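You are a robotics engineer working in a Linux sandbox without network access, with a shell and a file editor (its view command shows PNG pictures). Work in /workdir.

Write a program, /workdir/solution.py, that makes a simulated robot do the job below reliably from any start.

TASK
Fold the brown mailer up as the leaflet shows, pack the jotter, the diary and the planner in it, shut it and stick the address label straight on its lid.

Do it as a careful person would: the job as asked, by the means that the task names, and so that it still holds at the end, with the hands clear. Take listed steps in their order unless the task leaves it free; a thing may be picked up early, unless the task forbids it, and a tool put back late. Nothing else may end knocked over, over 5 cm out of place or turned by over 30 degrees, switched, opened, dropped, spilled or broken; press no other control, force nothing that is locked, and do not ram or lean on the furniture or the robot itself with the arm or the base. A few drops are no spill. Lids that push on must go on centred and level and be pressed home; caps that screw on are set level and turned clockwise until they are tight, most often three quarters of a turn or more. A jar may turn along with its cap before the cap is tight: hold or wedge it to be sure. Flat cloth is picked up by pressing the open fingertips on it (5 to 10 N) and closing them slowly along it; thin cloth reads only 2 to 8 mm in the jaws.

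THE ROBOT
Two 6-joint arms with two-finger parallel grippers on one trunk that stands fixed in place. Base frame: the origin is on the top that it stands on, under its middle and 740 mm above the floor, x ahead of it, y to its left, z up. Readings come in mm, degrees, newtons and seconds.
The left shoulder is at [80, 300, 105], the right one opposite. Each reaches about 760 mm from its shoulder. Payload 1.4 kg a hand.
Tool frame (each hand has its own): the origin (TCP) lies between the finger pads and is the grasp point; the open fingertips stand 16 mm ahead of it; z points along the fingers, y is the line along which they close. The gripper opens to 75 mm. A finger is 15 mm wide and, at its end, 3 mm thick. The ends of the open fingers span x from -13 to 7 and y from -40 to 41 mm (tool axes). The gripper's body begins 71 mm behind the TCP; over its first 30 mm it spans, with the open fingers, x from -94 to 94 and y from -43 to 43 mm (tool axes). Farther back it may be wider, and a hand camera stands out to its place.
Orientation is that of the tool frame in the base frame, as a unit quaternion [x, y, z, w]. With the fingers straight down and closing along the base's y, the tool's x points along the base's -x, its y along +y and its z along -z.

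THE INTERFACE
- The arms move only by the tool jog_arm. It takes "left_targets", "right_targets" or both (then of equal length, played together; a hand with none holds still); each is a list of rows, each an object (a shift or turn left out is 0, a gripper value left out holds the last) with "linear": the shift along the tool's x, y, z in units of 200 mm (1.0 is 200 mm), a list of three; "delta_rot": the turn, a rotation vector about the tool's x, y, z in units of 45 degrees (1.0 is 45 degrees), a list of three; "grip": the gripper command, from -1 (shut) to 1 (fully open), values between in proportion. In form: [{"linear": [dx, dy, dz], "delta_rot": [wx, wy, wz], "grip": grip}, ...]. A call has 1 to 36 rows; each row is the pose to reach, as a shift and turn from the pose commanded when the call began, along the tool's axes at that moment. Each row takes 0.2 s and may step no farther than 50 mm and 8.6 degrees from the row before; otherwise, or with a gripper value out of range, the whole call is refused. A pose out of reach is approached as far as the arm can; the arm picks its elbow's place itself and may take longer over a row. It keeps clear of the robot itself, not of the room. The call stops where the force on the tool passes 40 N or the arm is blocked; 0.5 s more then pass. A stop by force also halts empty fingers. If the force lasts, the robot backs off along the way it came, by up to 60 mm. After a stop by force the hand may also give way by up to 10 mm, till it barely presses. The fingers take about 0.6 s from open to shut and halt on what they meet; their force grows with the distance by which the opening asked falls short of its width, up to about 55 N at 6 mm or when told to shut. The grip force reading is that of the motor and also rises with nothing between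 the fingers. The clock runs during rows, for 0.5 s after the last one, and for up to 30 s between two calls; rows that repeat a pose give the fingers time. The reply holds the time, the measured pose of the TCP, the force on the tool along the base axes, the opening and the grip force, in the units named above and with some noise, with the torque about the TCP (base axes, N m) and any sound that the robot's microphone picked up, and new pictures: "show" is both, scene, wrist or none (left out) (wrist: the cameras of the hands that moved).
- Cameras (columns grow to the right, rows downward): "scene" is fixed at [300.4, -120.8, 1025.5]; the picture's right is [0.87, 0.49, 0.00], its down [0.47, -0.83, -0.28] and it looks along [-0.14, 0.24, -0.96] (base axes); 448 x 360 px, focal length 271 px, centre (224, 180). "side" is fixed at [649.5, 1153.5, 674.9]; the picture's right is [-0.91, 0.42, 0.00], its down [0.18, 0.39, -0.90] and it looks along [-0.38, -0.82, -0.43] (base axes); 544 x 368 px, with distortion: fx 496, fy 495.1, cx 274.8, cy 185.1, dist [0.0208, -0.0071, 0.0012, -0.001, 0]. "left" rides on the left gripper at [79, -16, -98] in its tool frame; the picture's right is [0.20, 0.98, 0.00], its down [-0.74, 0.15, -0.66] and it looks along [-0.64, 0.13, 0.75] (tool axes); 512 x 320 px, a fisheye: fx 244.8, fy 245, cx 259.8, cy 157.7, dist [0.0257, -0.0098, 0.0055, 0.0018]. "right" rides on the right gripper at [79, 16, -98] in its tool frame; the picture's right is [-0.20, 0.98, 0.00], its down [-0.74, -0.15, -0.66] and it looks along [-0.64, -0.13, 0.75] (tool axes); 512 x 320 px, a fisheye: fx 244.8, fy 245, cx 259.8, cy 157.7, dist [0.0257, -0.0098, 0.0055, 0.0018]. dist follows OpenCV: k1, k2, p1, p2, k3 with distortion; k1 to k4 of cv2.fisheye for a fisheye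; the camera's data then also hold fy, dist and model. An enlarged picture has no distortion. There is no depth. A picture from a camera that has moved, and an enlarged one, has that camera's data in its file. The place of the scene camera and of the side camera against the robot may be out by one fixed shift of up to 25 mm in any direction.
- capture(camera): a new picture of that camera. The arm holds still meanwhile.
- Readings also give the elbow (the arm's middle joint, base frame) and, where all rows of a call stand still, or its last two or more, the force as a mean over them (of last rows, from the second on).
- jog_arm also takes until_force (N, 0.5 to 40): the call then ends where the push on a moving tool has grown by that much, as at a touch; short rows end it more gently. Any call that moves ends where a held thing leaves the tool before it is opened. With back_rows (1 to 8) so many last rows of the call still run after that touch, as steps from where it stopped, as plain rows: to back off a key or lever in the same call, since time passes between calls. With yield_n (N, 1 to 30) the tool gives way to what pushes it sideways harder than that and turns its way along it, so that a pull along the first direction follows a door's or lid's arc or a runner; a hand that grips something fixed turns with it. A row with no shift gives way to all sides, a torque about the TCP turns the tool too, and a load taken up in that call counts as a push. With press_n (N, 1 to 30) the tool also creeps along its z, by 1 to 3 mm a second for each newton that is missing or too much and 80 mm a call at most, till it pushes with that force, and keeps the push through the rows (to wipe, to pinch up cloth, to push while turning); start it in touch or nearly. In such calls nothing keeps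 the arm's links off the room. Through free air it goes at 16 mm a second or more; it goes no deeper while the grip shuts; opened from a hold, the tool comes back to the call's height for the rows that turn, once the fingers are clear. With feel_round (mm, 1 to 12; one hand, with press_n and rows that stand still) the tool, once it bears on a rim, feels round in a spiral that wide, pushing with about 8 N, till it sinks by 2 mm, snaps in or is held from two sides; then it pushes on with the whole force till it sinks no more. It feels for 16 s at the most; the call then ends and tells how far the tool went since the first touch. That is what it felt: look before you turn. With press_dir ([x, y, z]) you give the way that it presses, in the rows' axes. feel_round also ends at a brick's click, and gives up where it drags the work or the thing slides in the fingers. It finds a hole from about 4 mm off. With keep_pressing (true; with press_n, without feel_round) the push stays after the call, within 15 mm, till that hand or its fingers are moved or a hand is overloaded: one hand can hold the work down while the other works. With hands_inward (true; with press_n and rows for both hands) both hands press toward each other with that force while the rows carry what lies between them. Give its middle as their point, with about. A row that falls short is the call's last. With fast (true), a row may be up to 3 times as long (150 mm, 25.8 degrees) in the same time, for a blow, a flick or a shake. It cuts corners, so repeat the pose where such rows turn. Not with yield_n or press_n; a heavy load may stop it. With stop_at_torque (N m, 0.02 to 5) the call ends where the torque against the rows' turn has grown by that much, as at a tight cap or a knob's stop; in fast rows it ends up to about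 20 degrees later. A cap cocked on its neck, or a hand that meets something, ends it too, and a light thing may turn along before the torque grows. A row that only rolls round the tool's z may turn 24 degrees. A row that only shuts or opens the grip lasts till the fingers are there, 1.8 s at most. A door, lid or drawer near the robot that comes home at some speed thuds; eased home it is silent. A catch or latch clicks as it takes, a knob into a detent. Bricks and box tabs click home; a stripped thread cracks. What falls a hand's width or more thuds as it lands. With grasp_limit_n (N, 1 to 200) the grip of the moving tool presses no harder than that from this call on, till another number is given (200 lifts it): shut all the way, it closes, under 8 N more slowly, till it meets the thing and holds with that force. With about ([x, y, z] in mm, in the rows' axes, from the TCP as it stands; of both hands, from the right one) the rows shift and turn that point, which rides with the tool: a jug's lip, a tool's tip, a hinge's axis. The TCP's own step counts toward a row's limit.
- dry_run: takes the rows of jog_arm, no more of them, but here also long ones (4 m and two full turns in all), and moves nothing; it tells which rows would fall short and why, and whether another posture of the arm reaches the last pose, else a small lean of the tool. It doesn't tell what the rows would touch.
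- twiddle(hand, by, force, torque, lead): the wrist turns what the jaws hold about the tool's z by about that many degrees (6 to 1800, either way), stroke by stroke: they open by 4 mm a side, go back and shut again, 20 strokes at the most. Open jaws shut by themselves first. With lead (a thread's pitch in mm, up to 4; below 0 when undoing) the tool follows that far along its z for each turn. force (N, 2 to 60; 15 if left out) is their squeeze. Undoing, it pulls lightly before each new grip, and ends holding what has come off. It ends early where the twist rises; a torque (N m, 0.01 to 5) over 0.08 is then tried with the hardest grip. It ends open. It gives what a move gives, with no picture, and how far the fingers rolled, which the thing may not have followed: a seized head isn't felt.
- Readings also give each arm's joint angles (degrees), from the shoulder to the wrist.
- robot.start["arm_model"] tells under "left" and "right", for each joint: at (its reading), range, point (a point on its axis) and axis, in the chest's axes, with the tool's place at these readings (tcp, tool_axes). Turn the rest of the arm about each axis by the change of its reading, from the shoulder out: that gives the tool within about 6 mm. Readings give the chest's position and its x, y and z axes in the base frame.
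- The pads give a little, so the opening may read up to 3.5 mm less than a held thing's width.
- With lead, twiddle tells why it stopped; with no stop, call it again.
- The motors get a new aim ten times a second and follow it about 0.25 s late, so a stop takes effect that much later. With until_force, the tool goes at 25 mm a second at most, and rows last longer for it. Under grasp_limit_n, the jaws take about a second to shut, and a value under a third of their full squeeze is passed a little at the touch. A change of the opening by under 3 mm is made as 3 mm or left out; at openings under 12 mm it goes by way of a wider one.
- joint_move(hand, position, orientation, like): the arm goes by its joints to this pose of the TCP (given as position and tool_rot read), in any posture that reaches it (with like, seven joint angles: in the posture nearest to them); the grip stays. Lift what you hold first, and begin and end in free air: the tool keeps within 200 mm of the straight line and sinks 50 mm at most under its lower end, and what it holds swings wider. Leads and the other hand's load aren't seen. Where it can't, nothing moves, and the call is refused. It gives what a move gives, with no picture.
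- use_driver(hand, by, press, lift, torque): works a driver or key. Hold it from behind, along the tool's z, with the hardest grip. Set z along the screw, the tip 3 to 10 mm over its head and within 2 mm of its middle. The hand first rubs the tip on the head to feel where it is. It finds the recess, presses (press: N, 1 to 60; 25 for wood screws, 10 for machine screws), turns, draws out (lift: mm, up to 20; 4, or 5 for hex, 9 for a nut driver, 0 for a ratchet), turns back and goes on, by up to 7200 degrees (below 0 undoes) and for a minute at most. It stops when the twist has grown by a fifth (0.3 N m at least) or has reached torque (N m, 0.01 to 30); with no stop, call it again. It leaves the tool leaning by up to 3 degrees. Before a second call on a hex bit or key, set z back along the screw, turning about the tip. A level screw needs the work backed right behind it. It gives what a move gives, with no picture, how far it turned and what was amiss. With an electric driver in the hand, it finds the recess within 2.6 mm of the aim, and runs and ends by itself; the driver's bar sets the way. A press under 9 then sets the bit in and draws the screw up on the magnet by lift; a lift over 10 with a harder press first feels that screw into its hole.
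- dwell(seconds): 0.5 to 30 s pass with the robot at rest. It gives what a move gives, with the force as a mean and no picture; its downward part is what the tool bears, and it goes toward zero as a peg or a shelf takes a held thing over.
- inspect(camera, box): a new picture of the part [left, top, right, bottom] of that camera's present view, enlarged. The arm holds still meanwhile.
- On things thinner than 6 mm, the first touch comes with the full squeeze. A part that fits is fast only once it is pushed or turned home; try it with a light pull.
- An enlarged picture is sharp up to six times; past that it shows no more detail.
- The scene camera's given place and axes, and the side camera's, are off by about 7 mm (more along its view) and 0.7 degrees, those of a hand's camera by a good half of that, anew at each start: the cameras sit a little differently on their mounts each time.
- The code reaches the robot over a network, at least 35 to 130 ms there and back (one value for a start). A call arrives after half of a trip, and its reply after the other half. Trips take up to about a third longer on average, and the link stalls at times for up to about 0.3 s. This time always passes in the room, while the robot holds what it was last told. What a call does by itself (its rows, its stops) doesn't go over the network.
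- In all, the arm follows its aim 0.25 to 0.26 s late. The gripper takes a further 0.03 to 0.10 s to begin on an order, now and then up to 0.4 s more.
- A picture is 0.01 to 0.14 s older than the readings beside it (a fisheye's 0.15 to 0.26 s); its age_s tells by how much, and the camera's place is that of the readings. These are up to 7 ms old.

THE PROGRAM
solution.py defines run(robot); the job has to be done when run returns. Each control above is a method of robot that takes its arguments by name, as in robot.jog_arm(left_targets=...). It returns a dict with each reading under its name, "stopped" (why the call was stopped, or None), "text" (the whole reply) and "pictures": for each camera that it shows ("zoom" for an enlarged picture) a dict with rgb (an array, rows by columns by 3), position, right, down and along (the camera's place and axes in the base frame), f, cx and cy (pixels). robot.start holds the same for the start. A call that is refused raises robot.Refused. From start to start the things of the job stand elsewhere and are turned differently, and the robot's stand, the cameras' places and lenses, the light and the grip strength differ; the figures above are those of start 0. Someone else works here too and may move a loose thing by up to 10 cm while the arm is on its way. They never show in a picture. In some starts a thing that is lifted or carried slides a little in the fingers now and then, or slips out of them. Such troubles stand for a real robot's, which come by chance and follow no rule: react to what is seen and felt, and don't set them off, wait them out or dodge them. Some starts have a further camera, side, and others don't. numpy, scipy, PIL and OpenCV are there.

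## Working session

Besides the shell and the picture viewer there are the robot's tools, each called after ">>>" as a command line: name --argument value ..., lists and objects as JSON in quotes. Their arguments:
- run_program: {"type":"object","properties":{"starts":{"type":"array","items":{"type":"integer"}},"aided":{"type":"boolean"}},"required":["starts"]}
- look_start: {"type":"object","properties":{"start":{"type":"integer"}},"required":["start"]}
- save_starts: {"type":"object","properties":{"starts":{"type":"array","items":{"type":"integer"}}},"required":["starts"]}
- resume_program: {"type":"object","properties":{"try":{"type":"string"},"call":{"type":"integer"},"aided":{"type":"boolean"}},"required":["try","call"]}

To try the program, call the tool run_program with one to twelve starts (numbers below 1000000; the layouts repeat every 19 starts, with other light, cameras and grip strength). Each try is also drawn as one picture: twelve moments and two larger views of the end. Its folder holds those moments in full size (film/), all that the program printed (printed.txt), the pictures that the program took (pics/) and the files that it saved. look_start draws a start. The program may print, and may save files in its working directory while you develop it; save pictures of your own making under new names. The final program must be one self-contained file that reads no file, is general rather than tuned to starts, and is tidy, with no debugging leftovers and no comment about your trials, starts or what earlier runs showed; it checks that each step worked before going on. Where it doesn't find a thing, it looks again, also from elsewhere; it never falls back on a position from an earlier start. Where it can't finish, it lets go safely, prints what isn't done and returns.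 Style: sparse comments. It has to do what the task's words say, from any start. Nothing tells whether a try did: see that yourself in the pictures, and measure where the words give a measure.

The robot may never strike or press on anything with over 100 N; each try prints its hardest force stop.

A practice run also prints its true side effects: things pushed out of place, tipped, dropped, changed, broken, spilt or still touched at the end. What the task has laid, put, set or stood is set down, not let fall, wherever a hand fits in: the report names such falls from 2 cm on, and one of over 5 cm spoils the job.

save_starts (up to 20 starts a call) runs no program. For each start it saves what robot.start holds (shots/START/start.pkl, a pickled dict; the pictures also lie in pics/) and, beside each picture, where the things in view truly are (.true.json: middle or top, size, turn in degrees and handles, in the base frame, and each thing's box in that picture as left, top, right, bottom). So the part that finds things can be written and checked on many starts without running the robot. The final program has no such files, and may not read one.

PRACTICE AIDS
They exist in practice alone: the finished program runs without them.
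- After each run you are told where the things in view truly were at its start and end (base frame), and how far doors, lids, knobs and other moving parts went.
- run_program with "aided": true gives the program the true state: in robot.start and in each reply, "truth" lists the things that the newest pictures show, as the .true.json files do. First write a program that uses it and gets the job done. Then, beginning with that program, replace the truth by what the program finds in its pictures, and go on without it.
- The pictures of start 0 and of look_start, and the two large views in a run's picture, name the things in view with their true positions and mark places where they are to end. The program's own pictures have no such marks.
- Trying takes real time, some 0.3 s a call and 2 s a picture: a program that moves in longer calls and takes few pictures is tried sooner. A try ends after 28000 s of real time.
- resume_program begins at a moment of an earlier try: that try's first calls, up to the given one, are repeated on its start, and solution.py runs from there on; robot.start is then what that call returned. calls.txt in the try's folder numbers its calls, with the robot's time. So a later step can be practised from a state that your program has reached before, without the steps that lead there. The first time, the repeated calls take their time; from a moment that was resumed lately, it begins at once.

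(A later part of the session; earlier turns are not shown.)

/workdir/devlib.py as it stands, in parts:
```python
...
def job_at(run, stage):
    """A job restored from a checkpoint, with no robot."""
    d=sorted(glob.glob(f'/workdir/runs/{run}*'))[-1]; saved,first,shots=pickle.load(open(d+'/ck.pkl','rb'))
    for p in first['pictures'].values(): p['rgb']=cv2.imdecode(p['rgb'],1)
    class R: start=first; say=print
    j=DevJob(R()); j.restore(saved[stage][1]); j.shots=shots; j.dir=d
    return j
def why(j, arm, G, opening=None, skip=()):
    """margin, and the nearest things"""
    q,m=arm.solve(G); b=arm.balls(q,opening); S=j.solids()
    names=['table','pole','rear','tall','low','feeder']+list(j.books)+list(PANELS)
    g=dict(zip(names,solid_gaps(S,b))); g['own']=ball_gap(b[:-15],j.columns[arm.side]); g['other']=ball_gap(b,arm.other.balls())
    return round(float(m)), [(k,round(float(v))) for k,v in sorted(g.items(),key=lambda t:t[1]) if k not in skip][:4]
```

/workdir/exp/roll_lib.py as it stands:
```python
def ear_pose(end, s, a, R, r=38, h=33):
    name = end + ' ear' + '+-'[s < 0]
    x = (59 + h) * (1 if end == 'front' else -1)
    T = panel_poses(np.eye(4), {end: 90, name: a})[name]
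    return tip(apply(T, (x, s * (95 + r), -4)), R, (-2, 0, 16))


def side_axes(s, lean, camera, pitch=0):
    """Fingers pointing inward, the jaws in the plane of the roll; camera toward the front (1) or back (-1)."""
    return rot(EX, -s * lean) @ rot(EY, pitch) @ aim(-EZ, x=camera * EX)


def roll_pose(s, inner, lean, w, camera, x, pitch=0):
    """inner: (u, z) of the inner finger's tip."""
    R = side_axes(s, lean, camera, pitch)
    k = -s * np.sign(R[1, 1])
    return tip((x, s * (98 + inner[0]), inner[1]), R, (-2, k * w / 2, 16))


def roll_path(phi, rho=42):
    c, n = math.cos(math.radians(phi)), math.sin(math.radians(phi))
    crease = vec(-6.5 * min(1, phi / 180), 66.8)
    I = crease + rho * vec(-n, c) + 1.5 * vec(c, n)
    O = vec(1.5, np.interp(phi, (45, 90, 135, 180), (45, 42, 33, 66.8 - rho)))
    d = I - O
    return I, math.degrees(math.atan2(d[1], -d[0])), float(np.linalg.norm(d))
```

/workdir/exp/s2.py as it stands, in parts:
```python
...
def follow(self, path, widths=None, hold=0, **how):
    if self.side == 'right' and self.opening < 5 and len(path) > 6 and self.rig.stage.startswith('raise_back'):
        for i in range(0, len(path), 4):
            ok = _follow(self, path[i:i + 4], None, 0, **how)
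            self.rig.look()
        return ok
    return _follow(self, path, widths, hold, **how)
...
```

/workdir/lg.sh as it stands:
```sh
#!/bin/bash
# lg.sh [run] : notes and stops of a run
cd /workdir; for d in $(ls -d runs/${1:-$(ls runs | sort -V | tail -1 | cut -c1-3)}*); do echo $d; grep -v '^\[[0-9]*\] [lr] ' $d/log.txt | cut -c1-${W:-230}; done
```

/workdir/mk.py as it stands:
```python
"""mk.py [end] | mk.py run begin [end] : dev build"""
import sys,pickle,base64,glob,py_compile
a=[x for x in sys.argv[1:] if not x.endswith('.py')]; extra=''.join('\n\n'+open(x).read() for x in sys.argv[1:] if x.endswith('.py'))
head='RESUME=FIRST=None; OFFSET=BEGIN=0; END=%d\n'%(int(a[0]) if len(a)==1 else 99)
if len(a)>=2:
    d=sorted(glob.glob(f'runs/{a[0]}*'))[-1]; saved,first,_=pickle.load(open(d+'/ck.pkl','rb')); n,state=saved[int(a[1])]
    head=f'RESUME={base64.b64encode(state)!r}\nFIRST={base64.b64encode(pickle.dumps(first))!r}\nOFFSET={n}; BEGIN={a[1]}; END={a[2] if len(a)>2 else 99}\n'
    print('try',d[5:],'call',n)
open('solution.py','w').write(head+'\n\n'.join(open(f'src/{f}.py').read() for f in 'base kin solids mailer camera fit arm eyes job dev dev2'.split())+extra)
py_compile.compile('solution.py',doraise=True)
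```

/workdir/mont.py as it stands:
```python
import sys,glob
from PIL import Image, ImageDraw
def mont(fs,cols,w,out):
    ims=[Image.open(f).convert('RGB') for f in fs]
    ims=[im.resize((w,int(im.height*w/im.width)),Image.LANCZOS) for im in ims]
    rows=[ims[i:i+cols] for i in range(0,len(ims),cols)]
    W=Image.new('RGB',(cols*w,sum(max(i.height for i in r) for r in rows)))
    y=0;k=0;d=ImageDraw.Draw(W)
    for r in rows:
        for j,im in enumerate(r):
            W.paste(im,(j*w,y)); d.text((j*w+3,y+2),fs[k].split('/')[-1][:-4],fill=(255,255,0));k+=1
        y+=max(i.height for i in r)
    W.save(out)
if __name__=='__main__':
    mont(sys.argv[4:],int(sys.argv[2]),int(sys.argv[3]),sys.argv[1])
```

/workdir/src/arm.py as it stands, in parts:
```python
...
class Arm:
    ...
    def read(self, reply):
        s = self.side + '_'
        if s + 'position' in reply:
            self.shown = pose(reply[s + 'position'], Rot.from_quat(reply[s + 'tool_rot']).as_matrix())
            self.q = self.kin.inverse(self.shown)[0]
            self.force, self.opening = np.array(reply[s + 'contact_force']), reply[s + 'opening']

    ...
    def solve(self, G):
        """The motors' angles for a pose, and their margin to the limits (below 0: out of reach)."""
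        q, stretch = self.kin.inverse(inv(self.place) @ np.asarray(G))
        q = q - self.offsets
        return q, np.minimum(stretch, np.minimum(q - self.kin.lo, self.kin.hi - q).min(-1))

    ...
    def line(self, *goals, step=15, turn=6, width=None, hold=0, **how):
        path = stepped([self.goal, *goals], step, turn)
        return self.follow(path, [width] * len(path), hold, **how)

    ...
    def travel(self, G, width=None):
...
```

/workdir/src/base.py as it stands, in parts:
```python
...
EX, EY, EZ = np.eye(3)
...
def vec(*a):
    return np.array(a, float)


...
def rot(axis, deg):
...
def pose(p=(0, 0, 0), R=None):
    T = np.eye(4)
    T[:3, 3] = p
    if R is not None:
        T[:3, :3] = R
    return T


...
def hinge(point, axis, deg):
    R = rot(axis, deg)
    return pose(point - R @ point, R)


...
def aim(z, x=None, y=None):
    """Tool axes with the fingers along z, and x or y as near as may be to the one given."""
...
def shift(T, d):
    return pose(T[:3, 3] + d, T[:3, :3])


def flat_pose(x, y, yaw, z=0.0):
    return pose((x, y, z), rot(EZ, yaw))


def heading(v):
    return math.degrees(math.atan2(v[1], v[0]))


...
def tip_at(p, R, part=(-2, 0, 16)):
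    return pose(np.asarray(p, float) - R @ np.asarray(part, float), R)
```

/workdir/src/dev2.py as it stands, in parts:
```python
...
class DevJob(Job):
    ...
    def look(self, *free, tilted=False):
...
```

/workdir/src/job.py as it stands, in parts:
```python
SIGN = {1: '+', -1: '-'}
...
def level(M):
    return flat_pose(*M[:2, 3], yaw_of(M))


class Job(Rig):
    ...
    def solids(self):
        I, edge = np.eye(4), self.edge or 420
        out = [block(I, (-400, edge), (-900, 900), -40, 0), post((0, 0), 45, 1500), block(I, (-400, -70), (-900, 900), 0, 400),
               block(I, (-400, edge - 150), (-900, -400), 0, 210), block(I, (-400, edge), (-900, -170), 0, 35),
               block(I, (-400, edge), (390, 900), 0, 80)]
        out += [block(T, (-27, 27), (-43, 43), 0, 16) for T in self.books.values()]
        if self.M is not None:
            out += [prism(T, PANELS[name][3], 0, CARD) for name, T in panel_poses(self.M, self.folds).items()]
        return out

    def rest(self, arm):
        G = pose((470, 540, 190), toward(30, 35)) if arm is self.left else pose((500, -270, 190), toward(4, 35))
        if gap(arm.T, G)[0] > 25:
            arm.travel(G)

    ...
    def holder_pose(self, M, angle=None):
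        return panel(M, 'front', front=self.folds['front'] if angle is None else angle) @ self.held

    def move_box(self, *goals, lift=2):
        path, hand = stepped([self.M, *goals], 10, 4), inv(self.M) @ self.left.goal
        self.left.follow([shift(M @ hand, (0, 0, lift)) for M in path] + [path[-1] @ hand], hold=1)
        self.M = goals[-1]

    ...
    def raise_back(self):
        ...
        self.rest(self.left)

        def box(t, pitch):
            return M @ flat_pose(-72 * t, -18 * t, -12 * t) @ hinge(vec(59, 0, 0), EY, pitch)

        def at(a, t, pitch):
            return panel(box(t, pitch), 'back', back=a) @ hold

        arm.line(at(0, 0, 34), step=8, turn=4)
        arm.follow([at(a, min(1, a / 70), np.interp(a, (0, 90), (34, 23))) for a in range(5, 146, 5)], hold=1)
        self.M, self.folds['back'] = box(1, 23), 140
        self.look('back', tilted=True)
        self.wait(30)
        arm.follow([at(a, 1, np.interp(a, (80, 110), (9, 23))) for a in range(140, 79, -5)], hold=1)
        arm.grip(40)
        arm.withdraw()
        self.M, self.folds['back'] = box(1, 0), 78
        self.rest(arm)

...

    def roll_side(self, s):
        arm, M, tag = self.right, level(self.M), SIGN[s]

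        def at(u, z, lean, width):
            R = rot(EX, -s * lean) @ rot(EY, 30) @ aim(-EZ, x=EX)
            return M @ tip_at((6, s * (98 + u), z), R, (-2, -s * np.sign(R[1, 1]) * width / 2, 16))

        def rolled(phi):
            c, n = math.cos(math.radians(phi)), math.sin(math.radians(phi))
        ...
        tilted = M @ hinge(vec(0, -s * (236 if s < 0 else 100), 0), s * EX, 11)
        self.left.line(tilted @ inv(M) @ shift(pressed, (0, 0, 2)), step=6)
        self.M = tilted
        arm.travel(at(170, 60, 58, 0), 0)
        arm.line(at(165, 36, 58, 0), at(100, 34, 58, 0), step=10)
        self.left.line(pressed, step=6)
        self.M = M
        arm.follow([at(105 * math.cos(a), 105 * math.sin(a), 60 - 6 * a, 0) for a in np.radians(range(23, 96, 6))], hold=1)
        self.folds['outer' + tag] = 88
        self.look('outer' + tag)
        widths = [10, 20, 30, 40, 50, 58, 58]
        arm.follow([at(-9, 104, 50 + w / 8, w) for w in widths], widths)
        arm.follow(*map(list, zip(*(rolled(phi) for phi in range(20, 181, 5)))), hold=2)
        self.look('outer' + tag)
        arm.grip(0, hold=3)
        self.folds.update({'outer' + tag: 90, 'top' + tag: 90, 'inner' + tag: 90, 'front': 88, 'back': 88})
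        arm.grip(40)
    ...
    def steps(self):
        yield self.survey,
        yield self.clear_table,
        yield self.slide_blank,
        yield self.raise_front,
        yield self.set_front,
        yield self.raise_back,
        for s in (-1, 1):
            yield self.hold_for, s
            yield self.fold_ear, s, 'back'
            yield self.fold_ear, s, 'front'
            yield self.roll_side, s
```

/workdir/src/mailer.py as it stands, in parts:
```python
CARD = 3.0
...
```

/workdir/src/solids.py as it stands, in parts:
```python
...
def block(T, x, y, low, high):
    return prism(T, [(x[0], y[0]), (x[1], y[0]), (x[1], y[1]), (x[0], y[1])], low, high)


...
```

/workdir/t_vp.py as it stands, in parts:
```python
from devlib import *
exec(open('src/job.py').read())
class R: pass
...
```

```bash
cd /workdir && cat > /tmp/a.py <<'E'
from devlib import *
import itertools
j=job_at('034',9); arm=j.right; j.books={}; j.edge=398
for s,yaws in ((-1,(-30,-20,-10,0,10)),(1,(160,170,180,190,200))):
  res=[]
  j.held = pose((104, -s*72, CARD / 2), aim(rot(EZ, 180 + np.sign(-s) * 15) @ EX, x=np.sign(-s) * EY))
  for x,y,yaw in itertools.product((270,290),(150,) if s<0 else (150,200),yaws):
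    M=flat_pose(x,y,yaw)
    j.M=M @ hinge(vec(0, -s * (236 if s < 0 else 100), 0), s * EX, 11)
    j.left.q,ml=j.left.solve(j.holder_pose(j.M,85)); j.left.opening=3
    def at(u, z, lean, az, pitch):
        R = rot(EZ,-s*az)@rot(EX, -s * lean) @ rot(EY, pitch) @ aim(-EZ, x=EX)
        return M @ tip_at((6, s * (98 + u), z), R)
    for az,lean,pitch in itertools.product((-15,0,15),(45,58),(0,15,30)):
        h=0 if s<0 else -25
        W=[why(j,arm,at(u,z+h,lean,az,pitch),0,('inner-','inner+','low','table')) for u,z in ((160,75),(158,55),(115,50))]
        res.append((min(min(w[0]*2 for w in W),min(w[1][0][1] for w in W),2*ml+8),(x,y,yaw),az,lean,pitch,round(ml),[(w[0],*w[1][0]) for w in W]))
  for r in sorted(res,key=lambda r:-r[0])[:7]: print(s,r)
E
python3 - < /tmp/a.py
```

```text
-1 (6, (270, 150, -30), -15, 45, 0, 7, [(26, 'tall', 6), (22, 'tall', 12), (25, 'pole', 8)])
-1 (5, (270, 150, -30), -15, 58, 0, 7, [(17, 'tall', 5), (14, 'tall', 14), (14, 'pole', 6)])
-1 (-1, (290, 150, -30), -15, 45, 0, 5, [(24, 'tall', -1), (20, 'tall', 4), (24, 'pole', 27)])
-1 (-9, (290, 150, -30), -15, 58, 0, 5, [(14, 'tall', -9), (11, 'tall', 0), (12, 'pole', 24)])
-1 (-18, (290, 150, 0), -15, 45, 0, 20, [(-9, 'rear', -11), (-8, 'rear', -3), (3, 'rear', 28)])
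-1 (-23, (270, 150, -30), 15, 45, 30, 7, [(-10, 'rear', -23), (-9, 'rear', -17), (-1, 'rear', 24)])
-1 (-28, (290, 150, 0), -15, 58, 0, 20, [(-8, 'rear', -28), (-8, 'rear', -14), (5, 'rear', 20)])
1 (50, (270, 150, 180), -15, 58, 0, 30, [(29, 'tall', 66), (29, 'tall', 67), (29, 'top+', 50)])
1 (50, (270, 150, 180), -15, 58, 15, 30, [(29, 'tall', 62), (29, 'tall', 63), (28, 'top+', 50)])
1 (50, (270, 150, 180), 0, 58, 0, 30, [(29, 'tall', 63), (29, 'tall', 63), (31, 'top+', 50)])
1 (50, (270, 150, 190), -15, 58, 15, 28, [(28, 'tall', 65), (28, 'tall', 66), (28, 'top+', 50)])
1 (50, (270, 150, 190), -15, 58, 30, 28, [(28, 'tall', 62), (28, 'tall', 63), (28, 'top+', 50)])
1 (50, (270, 150, 190), 0, 58, 0, 28, [(29, 'tall', 66), (29, 'tall', 66), (29, 'top+', 50)])
1 (50, (270, 150, 190), 0, 58, 15, 28, [(30, 'tall', 63), (30, 'tall', 63), (32, 'top+', 50)])
```

```bash
cd /workdir && sed -i 's/for s,yaws in .*/for s,yaws in ((-1,(-30,-20,-10,0,10)),):/; s/aim(-EZ, x=EX)/aim(-EZ, x=-EX)/; s/(0,15,30))/(-30,-15,0))/; s/((160,75),(158,55),(115,50))/((160,75),(158,55),(115,50),(74,74),(0,105))/; s/(270,290)/(260,275,290)/' /tmp/a.py && python3 - < /tmp/a.py; python3 - <<'E'
from devlib import *
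j=job_at('034',9); arm=j.right; s=-1; j.books={}
for M in (flat_pose(260,150,-30),flat_pose(275,160,-30)):
  j.M=M; j.folds['outer-']=50
  def at(u, z, lean, width):
    R = rot(EX, -s * lean) @ rot(EY, 30) @ aim(-EZ, x=EX)
    return M @ tip_at((6, s * (98 + u), z), R, (-2, -s * np.sign(R[1, 1]) * width / 2, 16))
  for u,z,l in ((115,90,58),(110,60,58),(90,55,58),(74,74,55),(0,105,50)): print(u,z,why(j,arm,at(u,z,l,0),0),arm.solve(at(u,z,l,0))[0])
E
```

```text
-1 (4, (260, 150, 0), -15, 58, 0, 21, [(26, 'rear', 36), (22, 'rear', 50), (20, 'top-', 52), (25, 'top-', 7), (36, 'front ear-', 4)])
-1 (4, (260, 150, 0), 0, 58, -15, 21, [(23, 'rear', 22), (20, 'rear', 37), (18, 'rear', 51), (23, 'top-', 7), (35, 'front ear-', 4)])
-1 (4, (260, 150, 0), 15, 58, -30, 21, [(20, 'rear', 11), (17, 'rear', 28), (15, 'rear', 47), (20, 'top-', 7), (32, 'front ear-', 4)])
-1 (4, (260, 150, 0), 15, 58, -15, 21, [(29, 'tall', 62), (29, 'tall', 62), (31, 'top-', 52), (35, 'top-', 7), (44, 'front ear-', 4)])
-1 (4, (260, 150, 10), -15, 58, -15, 25, [(27, 'rear', 56), (24, 'tall', 61), (22, 'top-', 52), (26, 'top-', 6), (36, 'front ear-', 4)])
-1 (4, (260, 150, 10), -15, 58, 0, 25, [(30, 'tall', 63), (31, 'tall', 63), (34, 'top-', 52), (39, 'top-', 7), (46, 'front ear-', 4)])
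-1 (4, (260, 150, 10), 0, 58, -30, 25, [(24, 'rear', 48), (21, 'tall', 60), (19, 'top-', 52), (23, 'top-', 6), (33, 'front ear-', 4)])
115 90 (9, [('tall', -39), ('rear', -22), ('inner-', 25), ('low', 55)]) [ 55.  -56.3 165.6  11.9  54.8 -87.9]
110 60 (3, [('tall', -24), ('rear', -13), ('low', 27), ('inner-', 38)]) [ 55.4 -50.6 171.8  -0.1  55.1 -87.7]
90 55 (4, [('tall', 0), ('rear', 10), ('inner-', 26), ('low', 31)]) [ 56.  -39.  170.8 -10.9  55.6 -87.3]
74 74 (13, [('inner-', 0), ('tall', 8), ('rear', 18), ('top-', 31)]) [ 56.4 -35.3 162.1  -2.9  56.  -87.2]
0 105 (31, [('inner-', 7), ('front ear-', 42), ('back ear-', 47), ('tall', 53)]) [ 57.4 -15.3 139.7   4.1  56.9 -86.7]
115 90 (11, [('tall', -19), ('rear', -17), ('inner-', 25), ('low', 57)]) [ 52.1 -48.5 164.1   6.8  52.4 -89.9]
110 60 (5, [('rear', -3), ('tall', -2), ('low', 31), ('inner-', 38)]) [ 52.5 -41.6 169.8  -5.9  52.7 -89.6]
90 55 (7, [('tall', 19), ('rear', 22), ('inner-', 26), ('low', 39)]) [ 53.4 -31.3 168.2 -15.   53.5 -89. ]
74 74 (16, [('inner-', 0), ('tall', 23), ('rear', 28), ('top-', 31)]) [ 54.1 -29.2 159.5  -5.6  54.2 -88.9]
0 105 (30, [('inner-', 7), ('front ear-', 42), ('back ear-', 47), ('top-', 54)]) [ 55.7 -11.1 136.5   3.9  55.7 -88. ]
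```

```bash
cd /workdir && python3 mont.py v/a.png 3 520 $(ls runs/034*/pics/*zoom.png | tail -3) $(ls runs/034*/film/*.png | tail -3)
```

```text
(no output)
```

View /workdir/v/a.png

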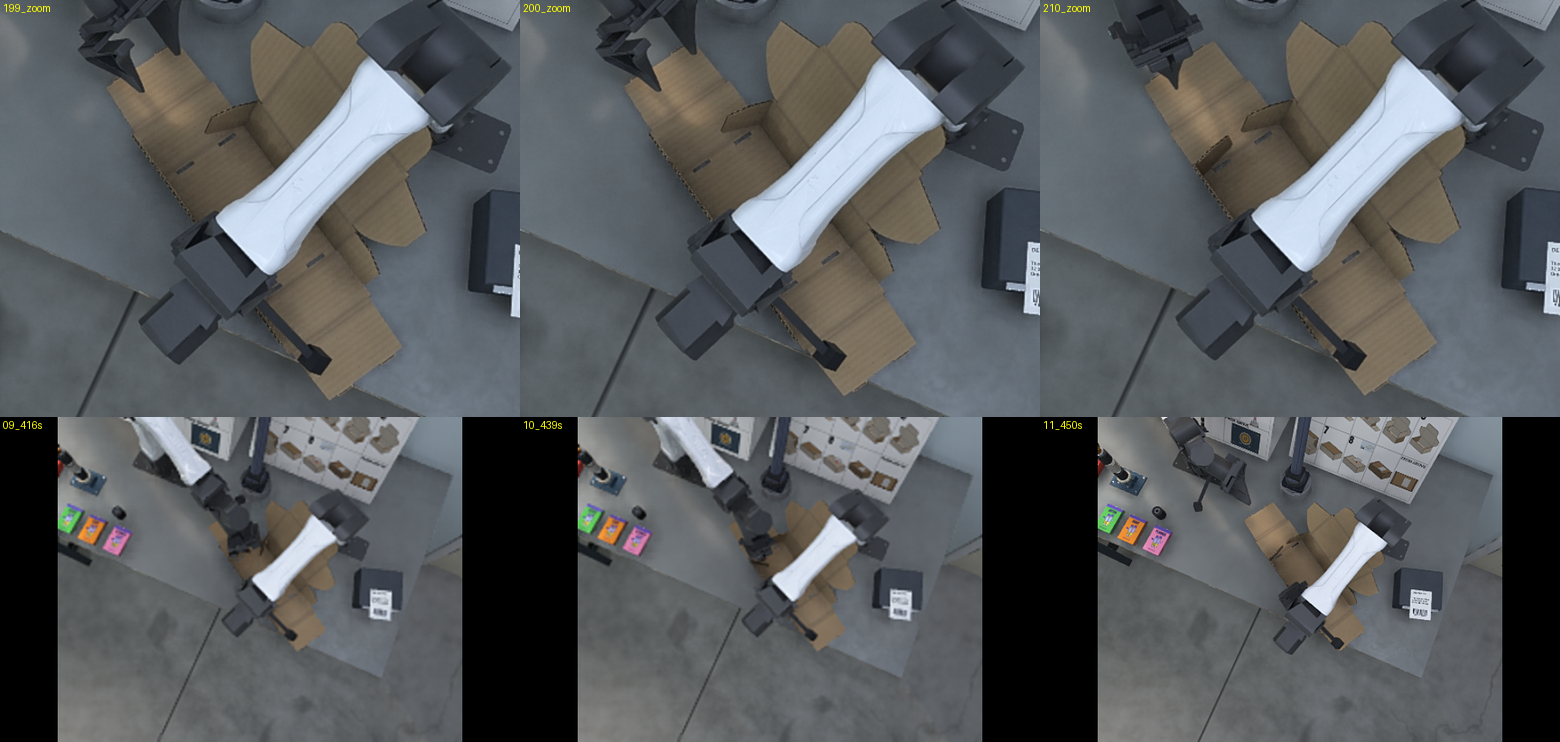

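```bash
cd /workdir && python3 - <<'E'
s=open('src/job.py').read()
a=s.index("    def roll_side(self, s):")
b=s.index("        self.folds['outer' + tag] = 88")
s=s[:a]+'''    def raise_flap(self, s):
        """The left hand tips the box so that the right fingers get under the side flap and lift it."""
        arm, home = self.right, level(self.M)
        M = flat_pose(265, 145, 5) if s < 0 else home

        def at(u, z, lean):
            return M @ tip_at((0, s * (98 + u), z), rot(EX, -s * lean) @ aim(-EZ, x=s * EX))

        self.move_box(M, M @ hinge(vec(0, -s * (236 if s < 0 else 100), 0), s * EX, 11))
        arm.travel(at(170, 60, 58), 0)
        arm.line(at(165, 36, 58), at(100, 34, 58), step=10)
        self.move_box(M, lift=0)
        arc = [at(105 * math.cos(a), 105 * math.sin(a), 60 - 6 * a) for a in np.radians(range(23, 96, 6))]
        arm.follow(arc, hold=15)
        arm.follow(arc[:1:-2] + [at(125, 80, 58)])
        self.folds['outer' + SIGN[s]] = 50
        if s < 0:
            self.rest(arm)
            self.move_box(home)

    def roll_side(self, s):
        self.look('outer' + SIGN[s])
        arm, M, tag = self.right, level(self.M), SIGN[s]

        def at(u, z, lean, width):
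            R = rot(EX, -s * lean) @ rot(EY, 30) @ aim(-EZ, x=EX)
            return M @ tip_at((6, s * (98 + u), z), R, (-2, -s * np.sign(R[1, 1]) * width / 2, 16))

        def rolled(phi):
            c, n = math.cos(math.radians(phi)), math.sin(math.radians(phi))
            inner = vec(-6.5 * phi / 180, 66.8) + 42 * vec(-n, c) + 1.5 * vec(c, n)
            span = inner - vec(1.5, np.interp(phi, (45, 90, 135, 180), (45, 42, 33, 24.8)))
            width = float(np.linalg.norm(span))
            return at(*inner, min(58, heading(span * (-1, 1))), width), width

        arc = [at(105 * math.cos(a), 105 * math.sin(a), 58 - 5 * a, 0) for a in np.radians(range(35, 96, 6))]
        arm.travel(arc[0], 0)
        arm.follow(arc, hold=1)
'''+s[b:]
s=s.replace("""            yield self.roll_side, s""","""            yield self.raise_flap, s
            yield self.roll_side, s""")
s=s.replace("block(I, (-400, edge - 150), (-900, -400), 0, 210)","block(I, (70, edge - 150), (-900, -400), 0, 210)")
open('src/job.py','w').write(s)
E
python3 mk.py 034 9 11
```

```text
try 034_start1 call 170
```

>>> resume_program --try "034_start1" --call 170 --aided true

```text
start 1: the program ran to its end; ended at 508 s after 23 calls; force stops 0; side effects: order left inner is still touched; picture: runs/035_start1/film.png
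truly, at the start (base frame, mm): brown mailer middle [240.0, 153.0, 2.0], turned 84.0 degrees; jotter middle [303.0, -129.0, 8.0], turned 105.0 degrees; brown mailer inside top [236.0, 154.0, 3.0], turned 84.0 degrees; diary middle [193.0, -196.0, 8.0], turned 93.0 degrees; planner middle [83.0, -112.0, 8.0], turned 106.0 degrees; address label middle [217.0, 475.0, 75.0], turned 107.0 degrees; brown mailer right front ear middle [341.0, 265.0, 2.0], turned to -0.0 degrees (shut 90.0, open 0.0); spare roller middle [258.0, -350.0, 17.0], turned 90.0 degrees; brown mailer right wall top middle [256.0, 319.0, 2.0], turned to 0.0 degrees (shut 90.0, open 0.0); brown mailer right outer wall middle [253.0, 284.0, 2.0], turned to -0.0 degrees (shut 90.0, open 0.0); brown mailer right inner wall middle [259.0, 354.0, 2.0], turned to 0.0 degrees (shut 90.0, open 0.0); brown mailer front wall middle [331.0, 144.0, 2.0], turned to 0.0 degrees (shut 90.0, open 0.0); brown mailer right back ear middle [162.0, 283.0, 2.0], turned to 0.0 degrees (shut 90.0, open 0.0); nylon spacer middle [198.0, -500.0, 122.0], turned 90.0 degrees; rubber roller middle [198.0, -500.0, 145.0], turned 90.0 degrees; worn roller middle [198.0, -500.0, 99.0], turned 90.0 degrees
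truly, at the end (base frame, mm): brown mailer middle [259.0, 143.0, 2.0], turned 61.0 degrees; jotter middle [336.0, -486.0, 8.0], turned 90.0 degrees; brown mailer inside top [255.0, 145.0, 3.0], turned 61.0 degrees; diary middle [338.0, -403.0, 8.0], turned 90.0 degrees; planner middle [338.0, -316.0, 8.0], turned 89.0 degrees; address label middle [217.0, 475.0, 75.0], turned 107.0 degrees; brown mailer left inner wall middle [213.0, 60.0, 74.0], turned to 70.6 degrees (shut 90.0, open 0.0); brown mailer left front ear middle [244.0, 41.0, 35.0], turned to 85.1 degrees (shut 90.0, open 0.0); brown mailer left wall top middle [198.0, 32.0, 64.0], turned to 32.1 degrees (shut 90.0, open 0.0); brown mailer right front ear middle [372.0, 219.0, 33.0], turned to -0.7 degrees (shut 90.0, open 0.0); brown mailer left outer wall middle [205.0, 44.0, 31.0], turned to 64.1 degrees (shut 90.0, open 0.0); brown mailer left back ear middle [175.0, 76.0, 38.0], turned to 80.9 degrees (shut 90.0, open 0.0); brown mailer front wall middle [313.0, 113.0, 34.0], turned to 84.4 degrees (shut 90.0, open 0.0); brown mailer right outer wall middle [322.0, 258.0, 2.0], turned to 0.5 degrees (shut 90.0, open 0.0); brown mailer right wall top middle [339.0, 289.0, 2.0], turned to 1.2 degrees (shut 90.0, open 0.0); brown mailer left lid wing middle [117.0, 94.0, 117.0], turned to 1.0 degrees (shut 90.0, open 0.0)
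truly, parts that move: brown mailer right front ear turns from 90 (shut) to 0 (open) degrees: -0 at the start, -11.8 to -0 on the way, -0.7 at the end; brown mailer right wall top turns from 90 (shut) to 0 (open) degrees: 0 at the start, 0 to 4.3 on the way, 1.2 at the end; brown mailer right outer wall turns from 90 (shut) to 0 (open) degrees: -0 at the start, -0 to 2.2 on the way, 0.5 at the end; brown mailer right inner wall turns from 90 (shut) to 0 (open) degrees: 0 at the start, 0 to 3.7 on the way, 1.3 at the end; brown mailer front wall turns from 90 (shut) to 0 (open) degrees: 0 at the start, 0 to 142 on the way, 84.4 at the end; brown mailer right back ear turns from 90 (shut) to 0 (open) degrees: 0 at the start, -1.3 to 1.2 on the way, -1.2 at the end; brown mailer left front ear turns from 90 (shut) to 0 (open) degrees: -1.4 at the start, -11.8 to 137.2 on the way, 85.1 at the end; brown mailer right lid wing turns from 90 (shut) to 0 (open) degrees: 0.1 at the start, 0.1 to 1.2 on the way, 1 at the end
```

```bash
cd /workdir && cat runs/035*/log.txt | sed 's/was.*is //' | cut -c1-200
```

```text
[170] #### stage 9 raise_flap[-1]
[171] l 446.7 [325, 233, 76] e [1, 0, 1] 1 F [0, -1, 0] o 2.2 
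[172] r 454.9 [393, -85, 250] e [106, 51, 181] 30 F [0, 1, 2] o 0.0 
[173] r 458.1 [286, -136, 69] e [-2, 0, 0] 1 F [0, 1, 1] o 0.0 
[174] r 460.6 [282, -65, 43] e [0, 1, 0] 0 F [1, -1, 0] o 0.0 
[175] l 462.6 [325, 221, 47] e [-1, -1, 3] 0 F [-2, 2, 3] o 2.2 
[176] r 468.7 [271, 44, 113] e [-1, -1, -2] 0 F [-1, -2, 0] o 0.0 
[177] r 470.7 [282, -91, 91] e [-2, 0, 2] 1 F [-2, 1, -1] o 0.0 
[178] r 475.4 [502, -268, 187] e [2, 2, -3] 1 F [-4, 0, -3] o 0.0 
[179] r 476.3 [501, -270, 189] e [1, 0, -1] 0 F [3, 0, 2] o 0.0 
[180] l 479.1 [349, 182, 47] e [-2, 2, 3] 1 F [-1, 1, 2] o 2.2 
[180] #### stage 10 roll_side[-1]
[181] # look 182 (257,151,0) -28 t-0,0 fe-=80 f=84 b=73 l=-12
[182] r 488.8 [178, -29, 67] e [-2, -1, -1] 0 F [2, 1, 1] o 0.0 
[183] r 491.7 [223, 54, 109] e [-2, -3, -4] 1 F [-2, -2, 1] o 0.0 
[184] # look 185 (257,151,0) -29 t0,0 fe-=90 i-=8 t-=10 f=84 o-=90 be-=91
[185] r 493.8 [216, 40, 86] e [0, -2, 0] 0 F [0, -1, 1] o 58.3 
[186] r 501.3 [226, 66, 50] e [0, 6, 13] 3 F [3, -3, 23] o 25.9 
[187] # look 188 (257,152,0) -29 t-0,0 fe-=90 i-=114 t-=34 f=84 b=74 o-=90 be-=89
[188] r 503.1 [226, 66, 50] e [0, 5, 13] 3 F [2, -2, 23] o 24.0 
[189] r 504.0 [229, 72, 44] e [2, 11, 6] 4 F [1, 1, 7] o 40.1 
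[190] r 505.6 [255, 44, 98] e [-2, 0, 0] 0 F [-3, -2, 0] o 39.8 
[191] l 506.7 [350, 181, 45] e [-1, 0, 1] 0 F [1, 0, 2] o 50.4 
[192] l 508.1 [361, 191, 98] e [-1, 1, 1] 0 F [-5, 2, -1] o 50.4 
[193] # look 194 (257,151,0) -28 t-0,-1 fe-=85 i-=71 t-=32 f=84 o-=64 be-=81
```

```bash
cd /workdir && python3 mont.py v/a.png 3 520 $(ls runs/035*/pics/*zoom.png | tail -3) $(ls runs/035*/film/*.png | tail -3)
```

```text
(no output)
```

View /workdir/v/a.png

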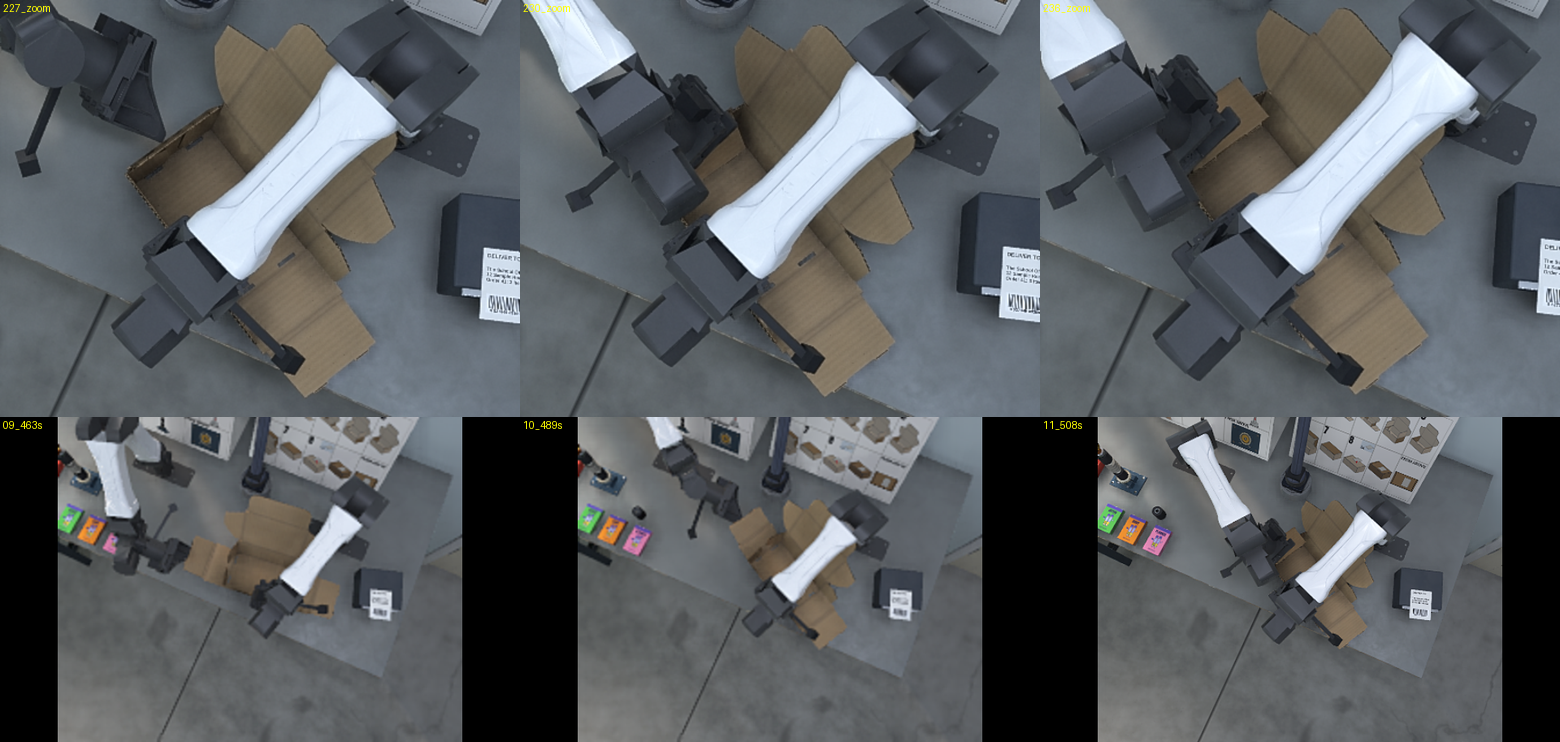

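```bash
cd /workdir && python3 - <<'E'
s=open('src/job.py').read()
s=s.replace("flat_pose(-72 * t, -18 * t, -12 * t)","flat_pose(-72 * t, -15 - 3 * t, -12 * t)")
s=s.replace("arm.line(at(0, 0, 34), step=8, turn=4)","arm.line(shift(at(0, 0, 3), (0, 0, 25)), at(0, 0, 34), step=8, turn=4)")
s=s.replace("(34, 23))) for a in range(5, 146, 5)], hold=1)","(34, 23))) for a in range(5, 161, 5)], hold=1)")
s=s.replace("(9, 23))) for a in range(140, 79, -5)], hold=1)","(4, 23))) for a in range(155, 89, -5)], hold=1)").replace("np.interp(a, (80, 110), (4, 23))","np.interp(a, (90, 120), (6, 23))")
s=s.replace("box(1, 23), 140","box(1, 23), 152").replace("box(1, 0), 78","box(1, 0), 85")
open('src/job.py','w').write(s)
E
python3 mk.py 034 5 11
```

```text
try 034_start1 call 123
```

>>> resume_program --try "034_start1" --call 123 --aided true

```text
start 1: the program ran to its end; ended at 506 s after 70 calls; force stops 0; side effects: none; picture: runs/036_start1/film.png
truly, at the start (base frame, mm): brown mailer middle [240.0, 153.0, 2.0], turned 84.0 degrees; jotter middle [303.0, -129.0, 8.0], turned 105.0 degrees; brown mailer inside top [236.0, 154.0, 3.0], turned 84.0 degrees; diary middle [193.0, -196.0, 8.0], turned 93.0 degrees; planner middle [83.0, -112.0, 8.0], turned 106.0 degrees; address label middle [217.0, 475.0, 75.0], turned 107.0 degrees; brown mailer right front ear middle [341.0, 265.0, 2.0], turned to -0.0 degrees (shut 90.0, open 0.0); spare roller middle [258.0, -350.0, 17.0], turned 90.0 degrees; brown mailer right wall top middle [256.0, 319.0, 2.0], turned to 0.0 degrees (shut 90.0, open 0.0); brown mailer right outer wall middle [253.0, 284.0, 2.0], turned to -0.0 degrees (shut 90.0, open 0.0); brown mailer right inner wall middle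 [259.0, 354.0, 2.0], turned to 0.0 degrees (shut 90.0, open 0.0); brown mailer front wall middle [331.0, 144.0, 2.0], turned to 0.0 degrees (shut 90.0, open 0.0); brown mailer right back ear middle [162.0, 283.0, 2.0], turned to 0.0 degrees (shut 90.0, open 0.0); nylon spacer middle [198.0, -500.0, 122.0], turned 90.0 degrees; rubber roller middle [198.0, -500.0, 145.0], turned 90.0 degrees; worn roller middle [198.0, -500.0, 99.0], turned 90.0 degrees
truly, at the end (base frame, mm): brown mailer middle [263.0, 128.0, 2.0], turned 61.0 degrees; jotter middle [336.0, -486.0, 8.0], turned 90.0 degrees; brown mailer inside top [259.0, 130.0, 3.0], turned 61.0 degrees; diary middle [338.0, -403.0, 8.0], turned 90.0 degrees; planner middle [338.0, -316.0, 8.0], turned 89.0 degrees; address label middle [217.0, 475.0, 75.0], turned 107.0 degrees; brown mailer left front ear middle [246.0, 22.0, 35.0], turned to 77.1 degrees (shut 90.0, open 0.0); brown mailer right front ear middle [376.0, 205.0, 33.0], turned to -0.7 degrees (shut 90.0, open 0.0); brown mailer left back ear middle [172.0, 58.0, 39.0], turned to 68.1 degrees (shut 90.0, open 0.0); brown mailer front wall middle [317.0, 98.0, 34.0], turned to 84.7 degrees (shut 90.0, open 0.0); brown mailer left outer wall middle [200.0, 13.0, 2.0], turned to 0.5 degrees (shut 90.0, open 0.0); brown mailer right outer wall middle [326.0, 243.0, 2.0], turned to 0.4 degrees (shut 90.0, open 0.0); brown mailer left wall top middle [182.0, -18.0, 2.0], turned to 0.0 degrees (shut 90.0, open 0.0); brown mailer right wall top middle [343.0, 274.0, 2.0], turned to 1.0 degrees (shut 90.0, open 0.0); brown mailer left lid wing middle [139.0, 81.0, 124.0], turned to 53.4 degrees (shut 90.0, open 0.0); brown mailer right back ear middle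 [261.0, 268.0, 31.0], turned to -0.5 degrees (shut 90.0, open 0.0)
truly, parts that move: brown mailer right front ear turns from 90 (shut) to 0 (open) degrees: -0 at the start, -11.3 to -0 on the way, -0.7 at the end; brown mailer right wall top turns from 90 (shut) to 0 (open) degrees: 0 at the start, 0 to 3.4 on the way, 1 at the end; brown mailer right outer wall turns from 90 (shut) to 0 (open) degrees: -0 at the start, -0 to 2.2 on the way, 0.4 at the end; brown mailer right inner wall turns from 90 (shut) to 0 (open) degrees: 0 at the start, 0 to 3.2 on the way, 1.1 at the end; brown mailer front wall turns from 90 (shut) to 0 (open) degrees: 0 at the start, 0 to 141.7 on the way, 84.7 at the end; brown mailer right back ear turns from 90 (shut) to 0 (open) degrees: 0 at the start, -0.5 to 0.4 on the way, -0.5 at the end; brown mailer left front ear turns from 90 (shut) to 0 (open) degrees: -1.4 at the start, -11.3 to 134 on the way, 77.1 at the end; brown mailer right lid wing turns from 90 (shut) to 0 (open) degrees: 0.1 at the start, 0.1 to 1.4 on the way, 1.4 at the end
```

```bash
cd /workdir && ./lg.sh | sed 's/was.*is //'; tail -12 runs/036*/log.txt | grep '\] [lr] '
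```

```text
runs/036_start1
[123] #### stage 5 raise_back
[125] # look 126 (353,149,70) 0 t-19,-7 i+=3 t+=3 o+=2 f=78
[136] ! 335.3 [254, 8, 75] e [-27, 18, -15] 39 F [0, 1, 0] o 2.2 {'right hand out of re': 'row 4 (row 4: joint 3, 4 at its end (1 is at the shoulder); short by 3.0 mm and 1.0 degree'}
[137] ! 343.1 [247, -6, 65] e [3, 2, 20] 14 F [1, -3, 14] o 2.6 {'right hand out of re': 'row 36 (row 36: joint 4 at its end (1 is at the shoulder); short by 4.0 mm and 3.0 degrees'}
[138] # look 139 (282,124,37) -10 t3,28 f=78 b=139 l=-6
[143] #### stage 6 hold_for[-1]
[144] # look 145 (267,127,-1) -6 t-0,-0 
[151] #### stage 7 fold_ear[-1, 'back']
[152] # look 153 (258,151,0) -30 t0,-0 f=85 b=77 l=-6
[160] # look 161 (258,157,0) -32 t-0,-1 f=85 be-=68 w-=54
[160] #### stage 8 fold_ear[-1, 'front']
[161] # look 162 (258,157,0) -32 t-0,-1 f=85 be-=68 w-=54
[169] # look 170 (258,156,0) -31 t-0,-0 fe-=77 f=85 be-=68
[169] #### stage 9 raise_flap[-1]
[179] #### stage 10 roll_side[-1]
[180] # look 181 (262,135,0) -28 t-0,-0 fe-=77 f=87 b=72 l=-6
[184] # look 185 (262,135,0) -28 t-0,-0 fe-=77 f=87 be-=68 w-=54
[187] # look 188 (262,135,0) -28 t0,-0 fe-=86 f=87 b=72 be-=68
[193] # look 194 (260,137,-0) -28 t-0,-2 fe-=77 f=85 be-=68 w-=53
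[182] r 486.9 [186, -44, 68] e [0, 0, 1] 0 F [0, 0, -2] o 0.0 
[183] r 489.8 [229, 39, 114] e [-2, -1, 1] 1 F [-1, -2, 0] o 0.0 
[185] r 491.9 [222, 24, 89] e [0, -1, 2] 0 F [0, 0, 1] o 58.1 
[186] r 499.5 [231, 43, 39] e [-1, -1, 1] 0 F [2, 2, 0] o 10.1 
[188] r 501.1 [230, 43, 40] e [-2, -1, 2] 0 F [-1, -2, -1] o 1.9 
[189] r 502.1 [231, 44, 39] e [-1, 0, 1] 0 F [2, 3, 0] o 40.1 
[190] r 503.6 [261, 28, 100] e [-2, 1, 2] 1 F [-5, -3, -2] o 40.1 
[191] l 504.8 [350, 180, 43] e [0, -1, -1] 1 F [2, -2, 0] o 50.2 
[192] l 506.2 [362, 190, 96] e [0, 0, 0] 1 F [-3, 1, -1] o 50.2 
```

```bash
cd /workdir && sed -n '/stage 9/,/stage 10/p' runs/036*/log.txt | cut -c1-150; cat design.py | head -70; cat d2lib.py
```

```text
[169] #### stage 9 raise_flap[-1]
[170] l 446.9 [325, 232, 74] e [1, 1, 0] 0 F [0, -2, 0] o 2.4 
[171] r 455.2 [287, -131, 87] e [-1, 5, 19] 10 F [0, 1, 2] o 0.0 
[172] r 456.6 [286, -136, 68] e [-1, -1, -1] 0 F [-2, 2, 1] o 0.0 
[173] r 459.1 [279, -67, 42] e [-2, -1, 0] 0 F [2, -1, 0] o 0.0 
[174] l 461.1 [327, 210, 47] e [2, -10, 3] 4 F [-1, 3, 11] o 2.2 
[175] r 467.3 [272, 46, 117] e [0, 2, 2] 0 F [-1, -1, -1] o 0.0 
[176] r 469.2 [281, -92, 85] e [-2, -2, -3] 0 F [0, 0, -2] o 0.0 
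[177] r 474.0 [504, -269, 191] e [4, 1, 1] 1 F [0, 0, 0] o 0.0 
[178] r 474.9 [500, -269, 190] e [0, 1, 0] 0 F [0, 0, 0] o 0.0 
[179] l 477.9 [352, 171, 47] e [1, -10, 4] 3 F [-1, 2, 9] o 2.2 
[179] #### stage 10 roll_side[-1]
exec(open('/workdir/devlib.py').read())
F=dict(globals()); exec(open('/workdir/old/fine.py').read(),F)
fine_hand,Prism,mailer_prisms,FINGER=F['hand_balls'],F['Prism'],F['mailer_prisms'],F['FINGER']
KIN={s[0]:Kinematics(ARM_MODEL[s],vec(0,0,105)) for s in ('left','right')}
SIDE={'l':'left','r':'right'}; NF=2*len(FINGER); NB=len(fine_hand('left',0))
def ik(h,T):
    K=KIN[h]; q,s=K.inverse(T); return q,np.minimum(s,np.minimum(q-K.lo,K.hi-q).min(-1))
def balls(h,T,w):
    q,m=ik(h,T); return np.vstack([moved(T,fine_hand(SIDE[h],w)),link_balls(KIN[h],q)]),q,m
def part(i): return '' if i<0 else 'fing' if i<NF else 'body' if i<NF+56 else 'motor' if i<NF+60 else 'cam' if i<NB else 'arm'
BONUS={}
def gaps(h,T,w,M,folds,touch=(),edge=1000,other=None):
    b,q,m=balls(h,T,w)
    P=mailer_prisms(M,folds); P['table']=F['box'](pose((edge-1000,0,0)),1000,1000,-40,0); P['pole']=F['post']((0,0),42,1500)
    P['colL']=F['post']((60,300),60,130); P['colR']=F['post']((60,-300),60,130); out={}
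    for n,p in P.items():
        d=p.distance(b[:NB] if n in('table','colL','colR') else b); k=NF if n in touch else 0
        out[n]=(d[k:].min()+BONUS.get(n.strip('+-'),0),int(d[k:].argmin())+k)
    if other is not None: out['other']=(ball_gap(b,balls(*other)[0])-15,-1)
    return m,q,sorted(out.items(),key=lambda kv:kv[1][0])
def check(h,T,w,M,folds,touch=(),edge=1000,other=None,tag=''):
    m,q,near=gaps(h,T,w,M,folds,touch,edge,other)
    print(tag,f'm={m:.0f}',np.round(q).astype(int),' '.join(f'{n}:{d:.0f}({part(i)})' for n,(d,i) in near[:3] if d<25))
def worst(steps):
    """steps: argument tuples of gaps -> (least margin, least gap, what)"""
    r=[gaps(*s) for s in steps]; k=int(np.argmin([x[2][0][1][0] for x in r])); n,(d,i)=r[k][2][0]; j=int(np.argmin([x[0] for x in r]))
    return round(float(r[j][0])),round(float(d)),f'm@{j} {n}/{part(i)}@{k}'
def card_gap(M,folds,lifted=6):
    P=panel_poses(M,folds); p=np.vstack([apply(P[n],RIMS[n][0][::3]) for n in P]); p=p[p[:,2]>lifted]; p=np.c_[p,np.full(len(p),1.5)]
    return min(o.distance(p).min() for o in (F['post']((0,0),30,1500),F['post']((0,0),58,25),F['post']((60,300),55,150),F['post']((60,-300),55,150))) if len(p) else 99
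def draw(M,folds,hands,views=((200,30),(90,5),(0,89)),size=420,span=620,edge=350):
    ims=[]
    for az,el in views:
        a=-rot(EZ,az)@rot(EY,-el)@EX; r=unit(np.cross(a,EZ)); d=np.cross(a,r); c=M[:3,3]+(0,0,80); k=size/span
        pr=lambda P:(np.stack([(P-c)@r,(P-c)@d],-1)*k+size/2)
        im=np.full((size,size,3),235,'u1'); items=[]
        cv2.polylines(im,[pr(np.array([(edge,-600,0),(edge,600,0),(-100,600,0),(-100,-600,0)])).astype('i4')],True,(0,0,0))
        for n,T in panel_poses(M,folds).items():
            P=apply(T,[(*p,1.5) for p in PANELS[n][3]]); items.append((P.mean(0)@a,'p',P,abs(T[:3,2]@unit((.3,.5,.8)))))
        for h,T,w in hands:
            for b in balls(h,T,w)[0]: items.append((b[:3]@a,'b',b,h))
        for _,t,P,x in sorted(items,key=lambda i:-i[0]):
            if t=='p':
                cv2.fillPoly(im,[pr(P).astype('i4')],tuple(int(v*(.6+.4*x)) for v in (220,170,110))); cv2.polylines(im,[pr(P).astype('i4')],True,(60,40,0))
            else:
                u=tuple(pr(P[:3]).astype(int).tolist()); col=(90,110,200) if x=='l' else (200,90,90)
                cv2.circle(im,u,max(1,int(P[3]*k)),col,-1 if P[3]<35 else 1); cv2.circle(im,u,max(1,int(P[3]*k)),(40,40,40),1) if P[3]>10 else 0
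        ims.append(im)
    return ims
import itertools
exec(open('design.py').read())
exec(open('exp/roll_lib.py').read().replace('tip(','tip_at('))
def holder(M,s,gy=72,a=85,lean=15):
    G0=pose((104,-s*gy,1.5),aim(rot(EZ,180-s*lean)@EX,x=-s*EY))
    return ('l',panel_poses(M,{'front':a})['front']@G0,3)
def state(s,back=85,**kw):
    t='+-'[s<0]; f={'front':85,'back':back,'front ear'+t:88,'back ear'+t:88}
    if s>0: f.update({'front ear-':90,'back ear-':90,'outer-':90,'top-':90,'inner-':90})
    f.update({k.replace('_',' ')+t:v for k,v in kw.items()}); return f
def rollsteps(M,s,cam,x,pitch,edge=348,lid=0):
    t='+-'[s<0]; out=[]
    for phi in (20,60,100,140,180):
        I,l,w=roll_path(phi); f=state(s,back=90 if phi>90 else 80,outer=90,top=min(90,phi),inner=max(0,phi-90)); f['lid']=lid
        out.append(('r',M@roll_pose(s,I,min(l,58),w,cam,x,pitch),w,M,f,('outer'+t,'top'+t,'inner'+t,'front ear'+t,'back ear'+t),edge,holder(M,s)))
    return out
```

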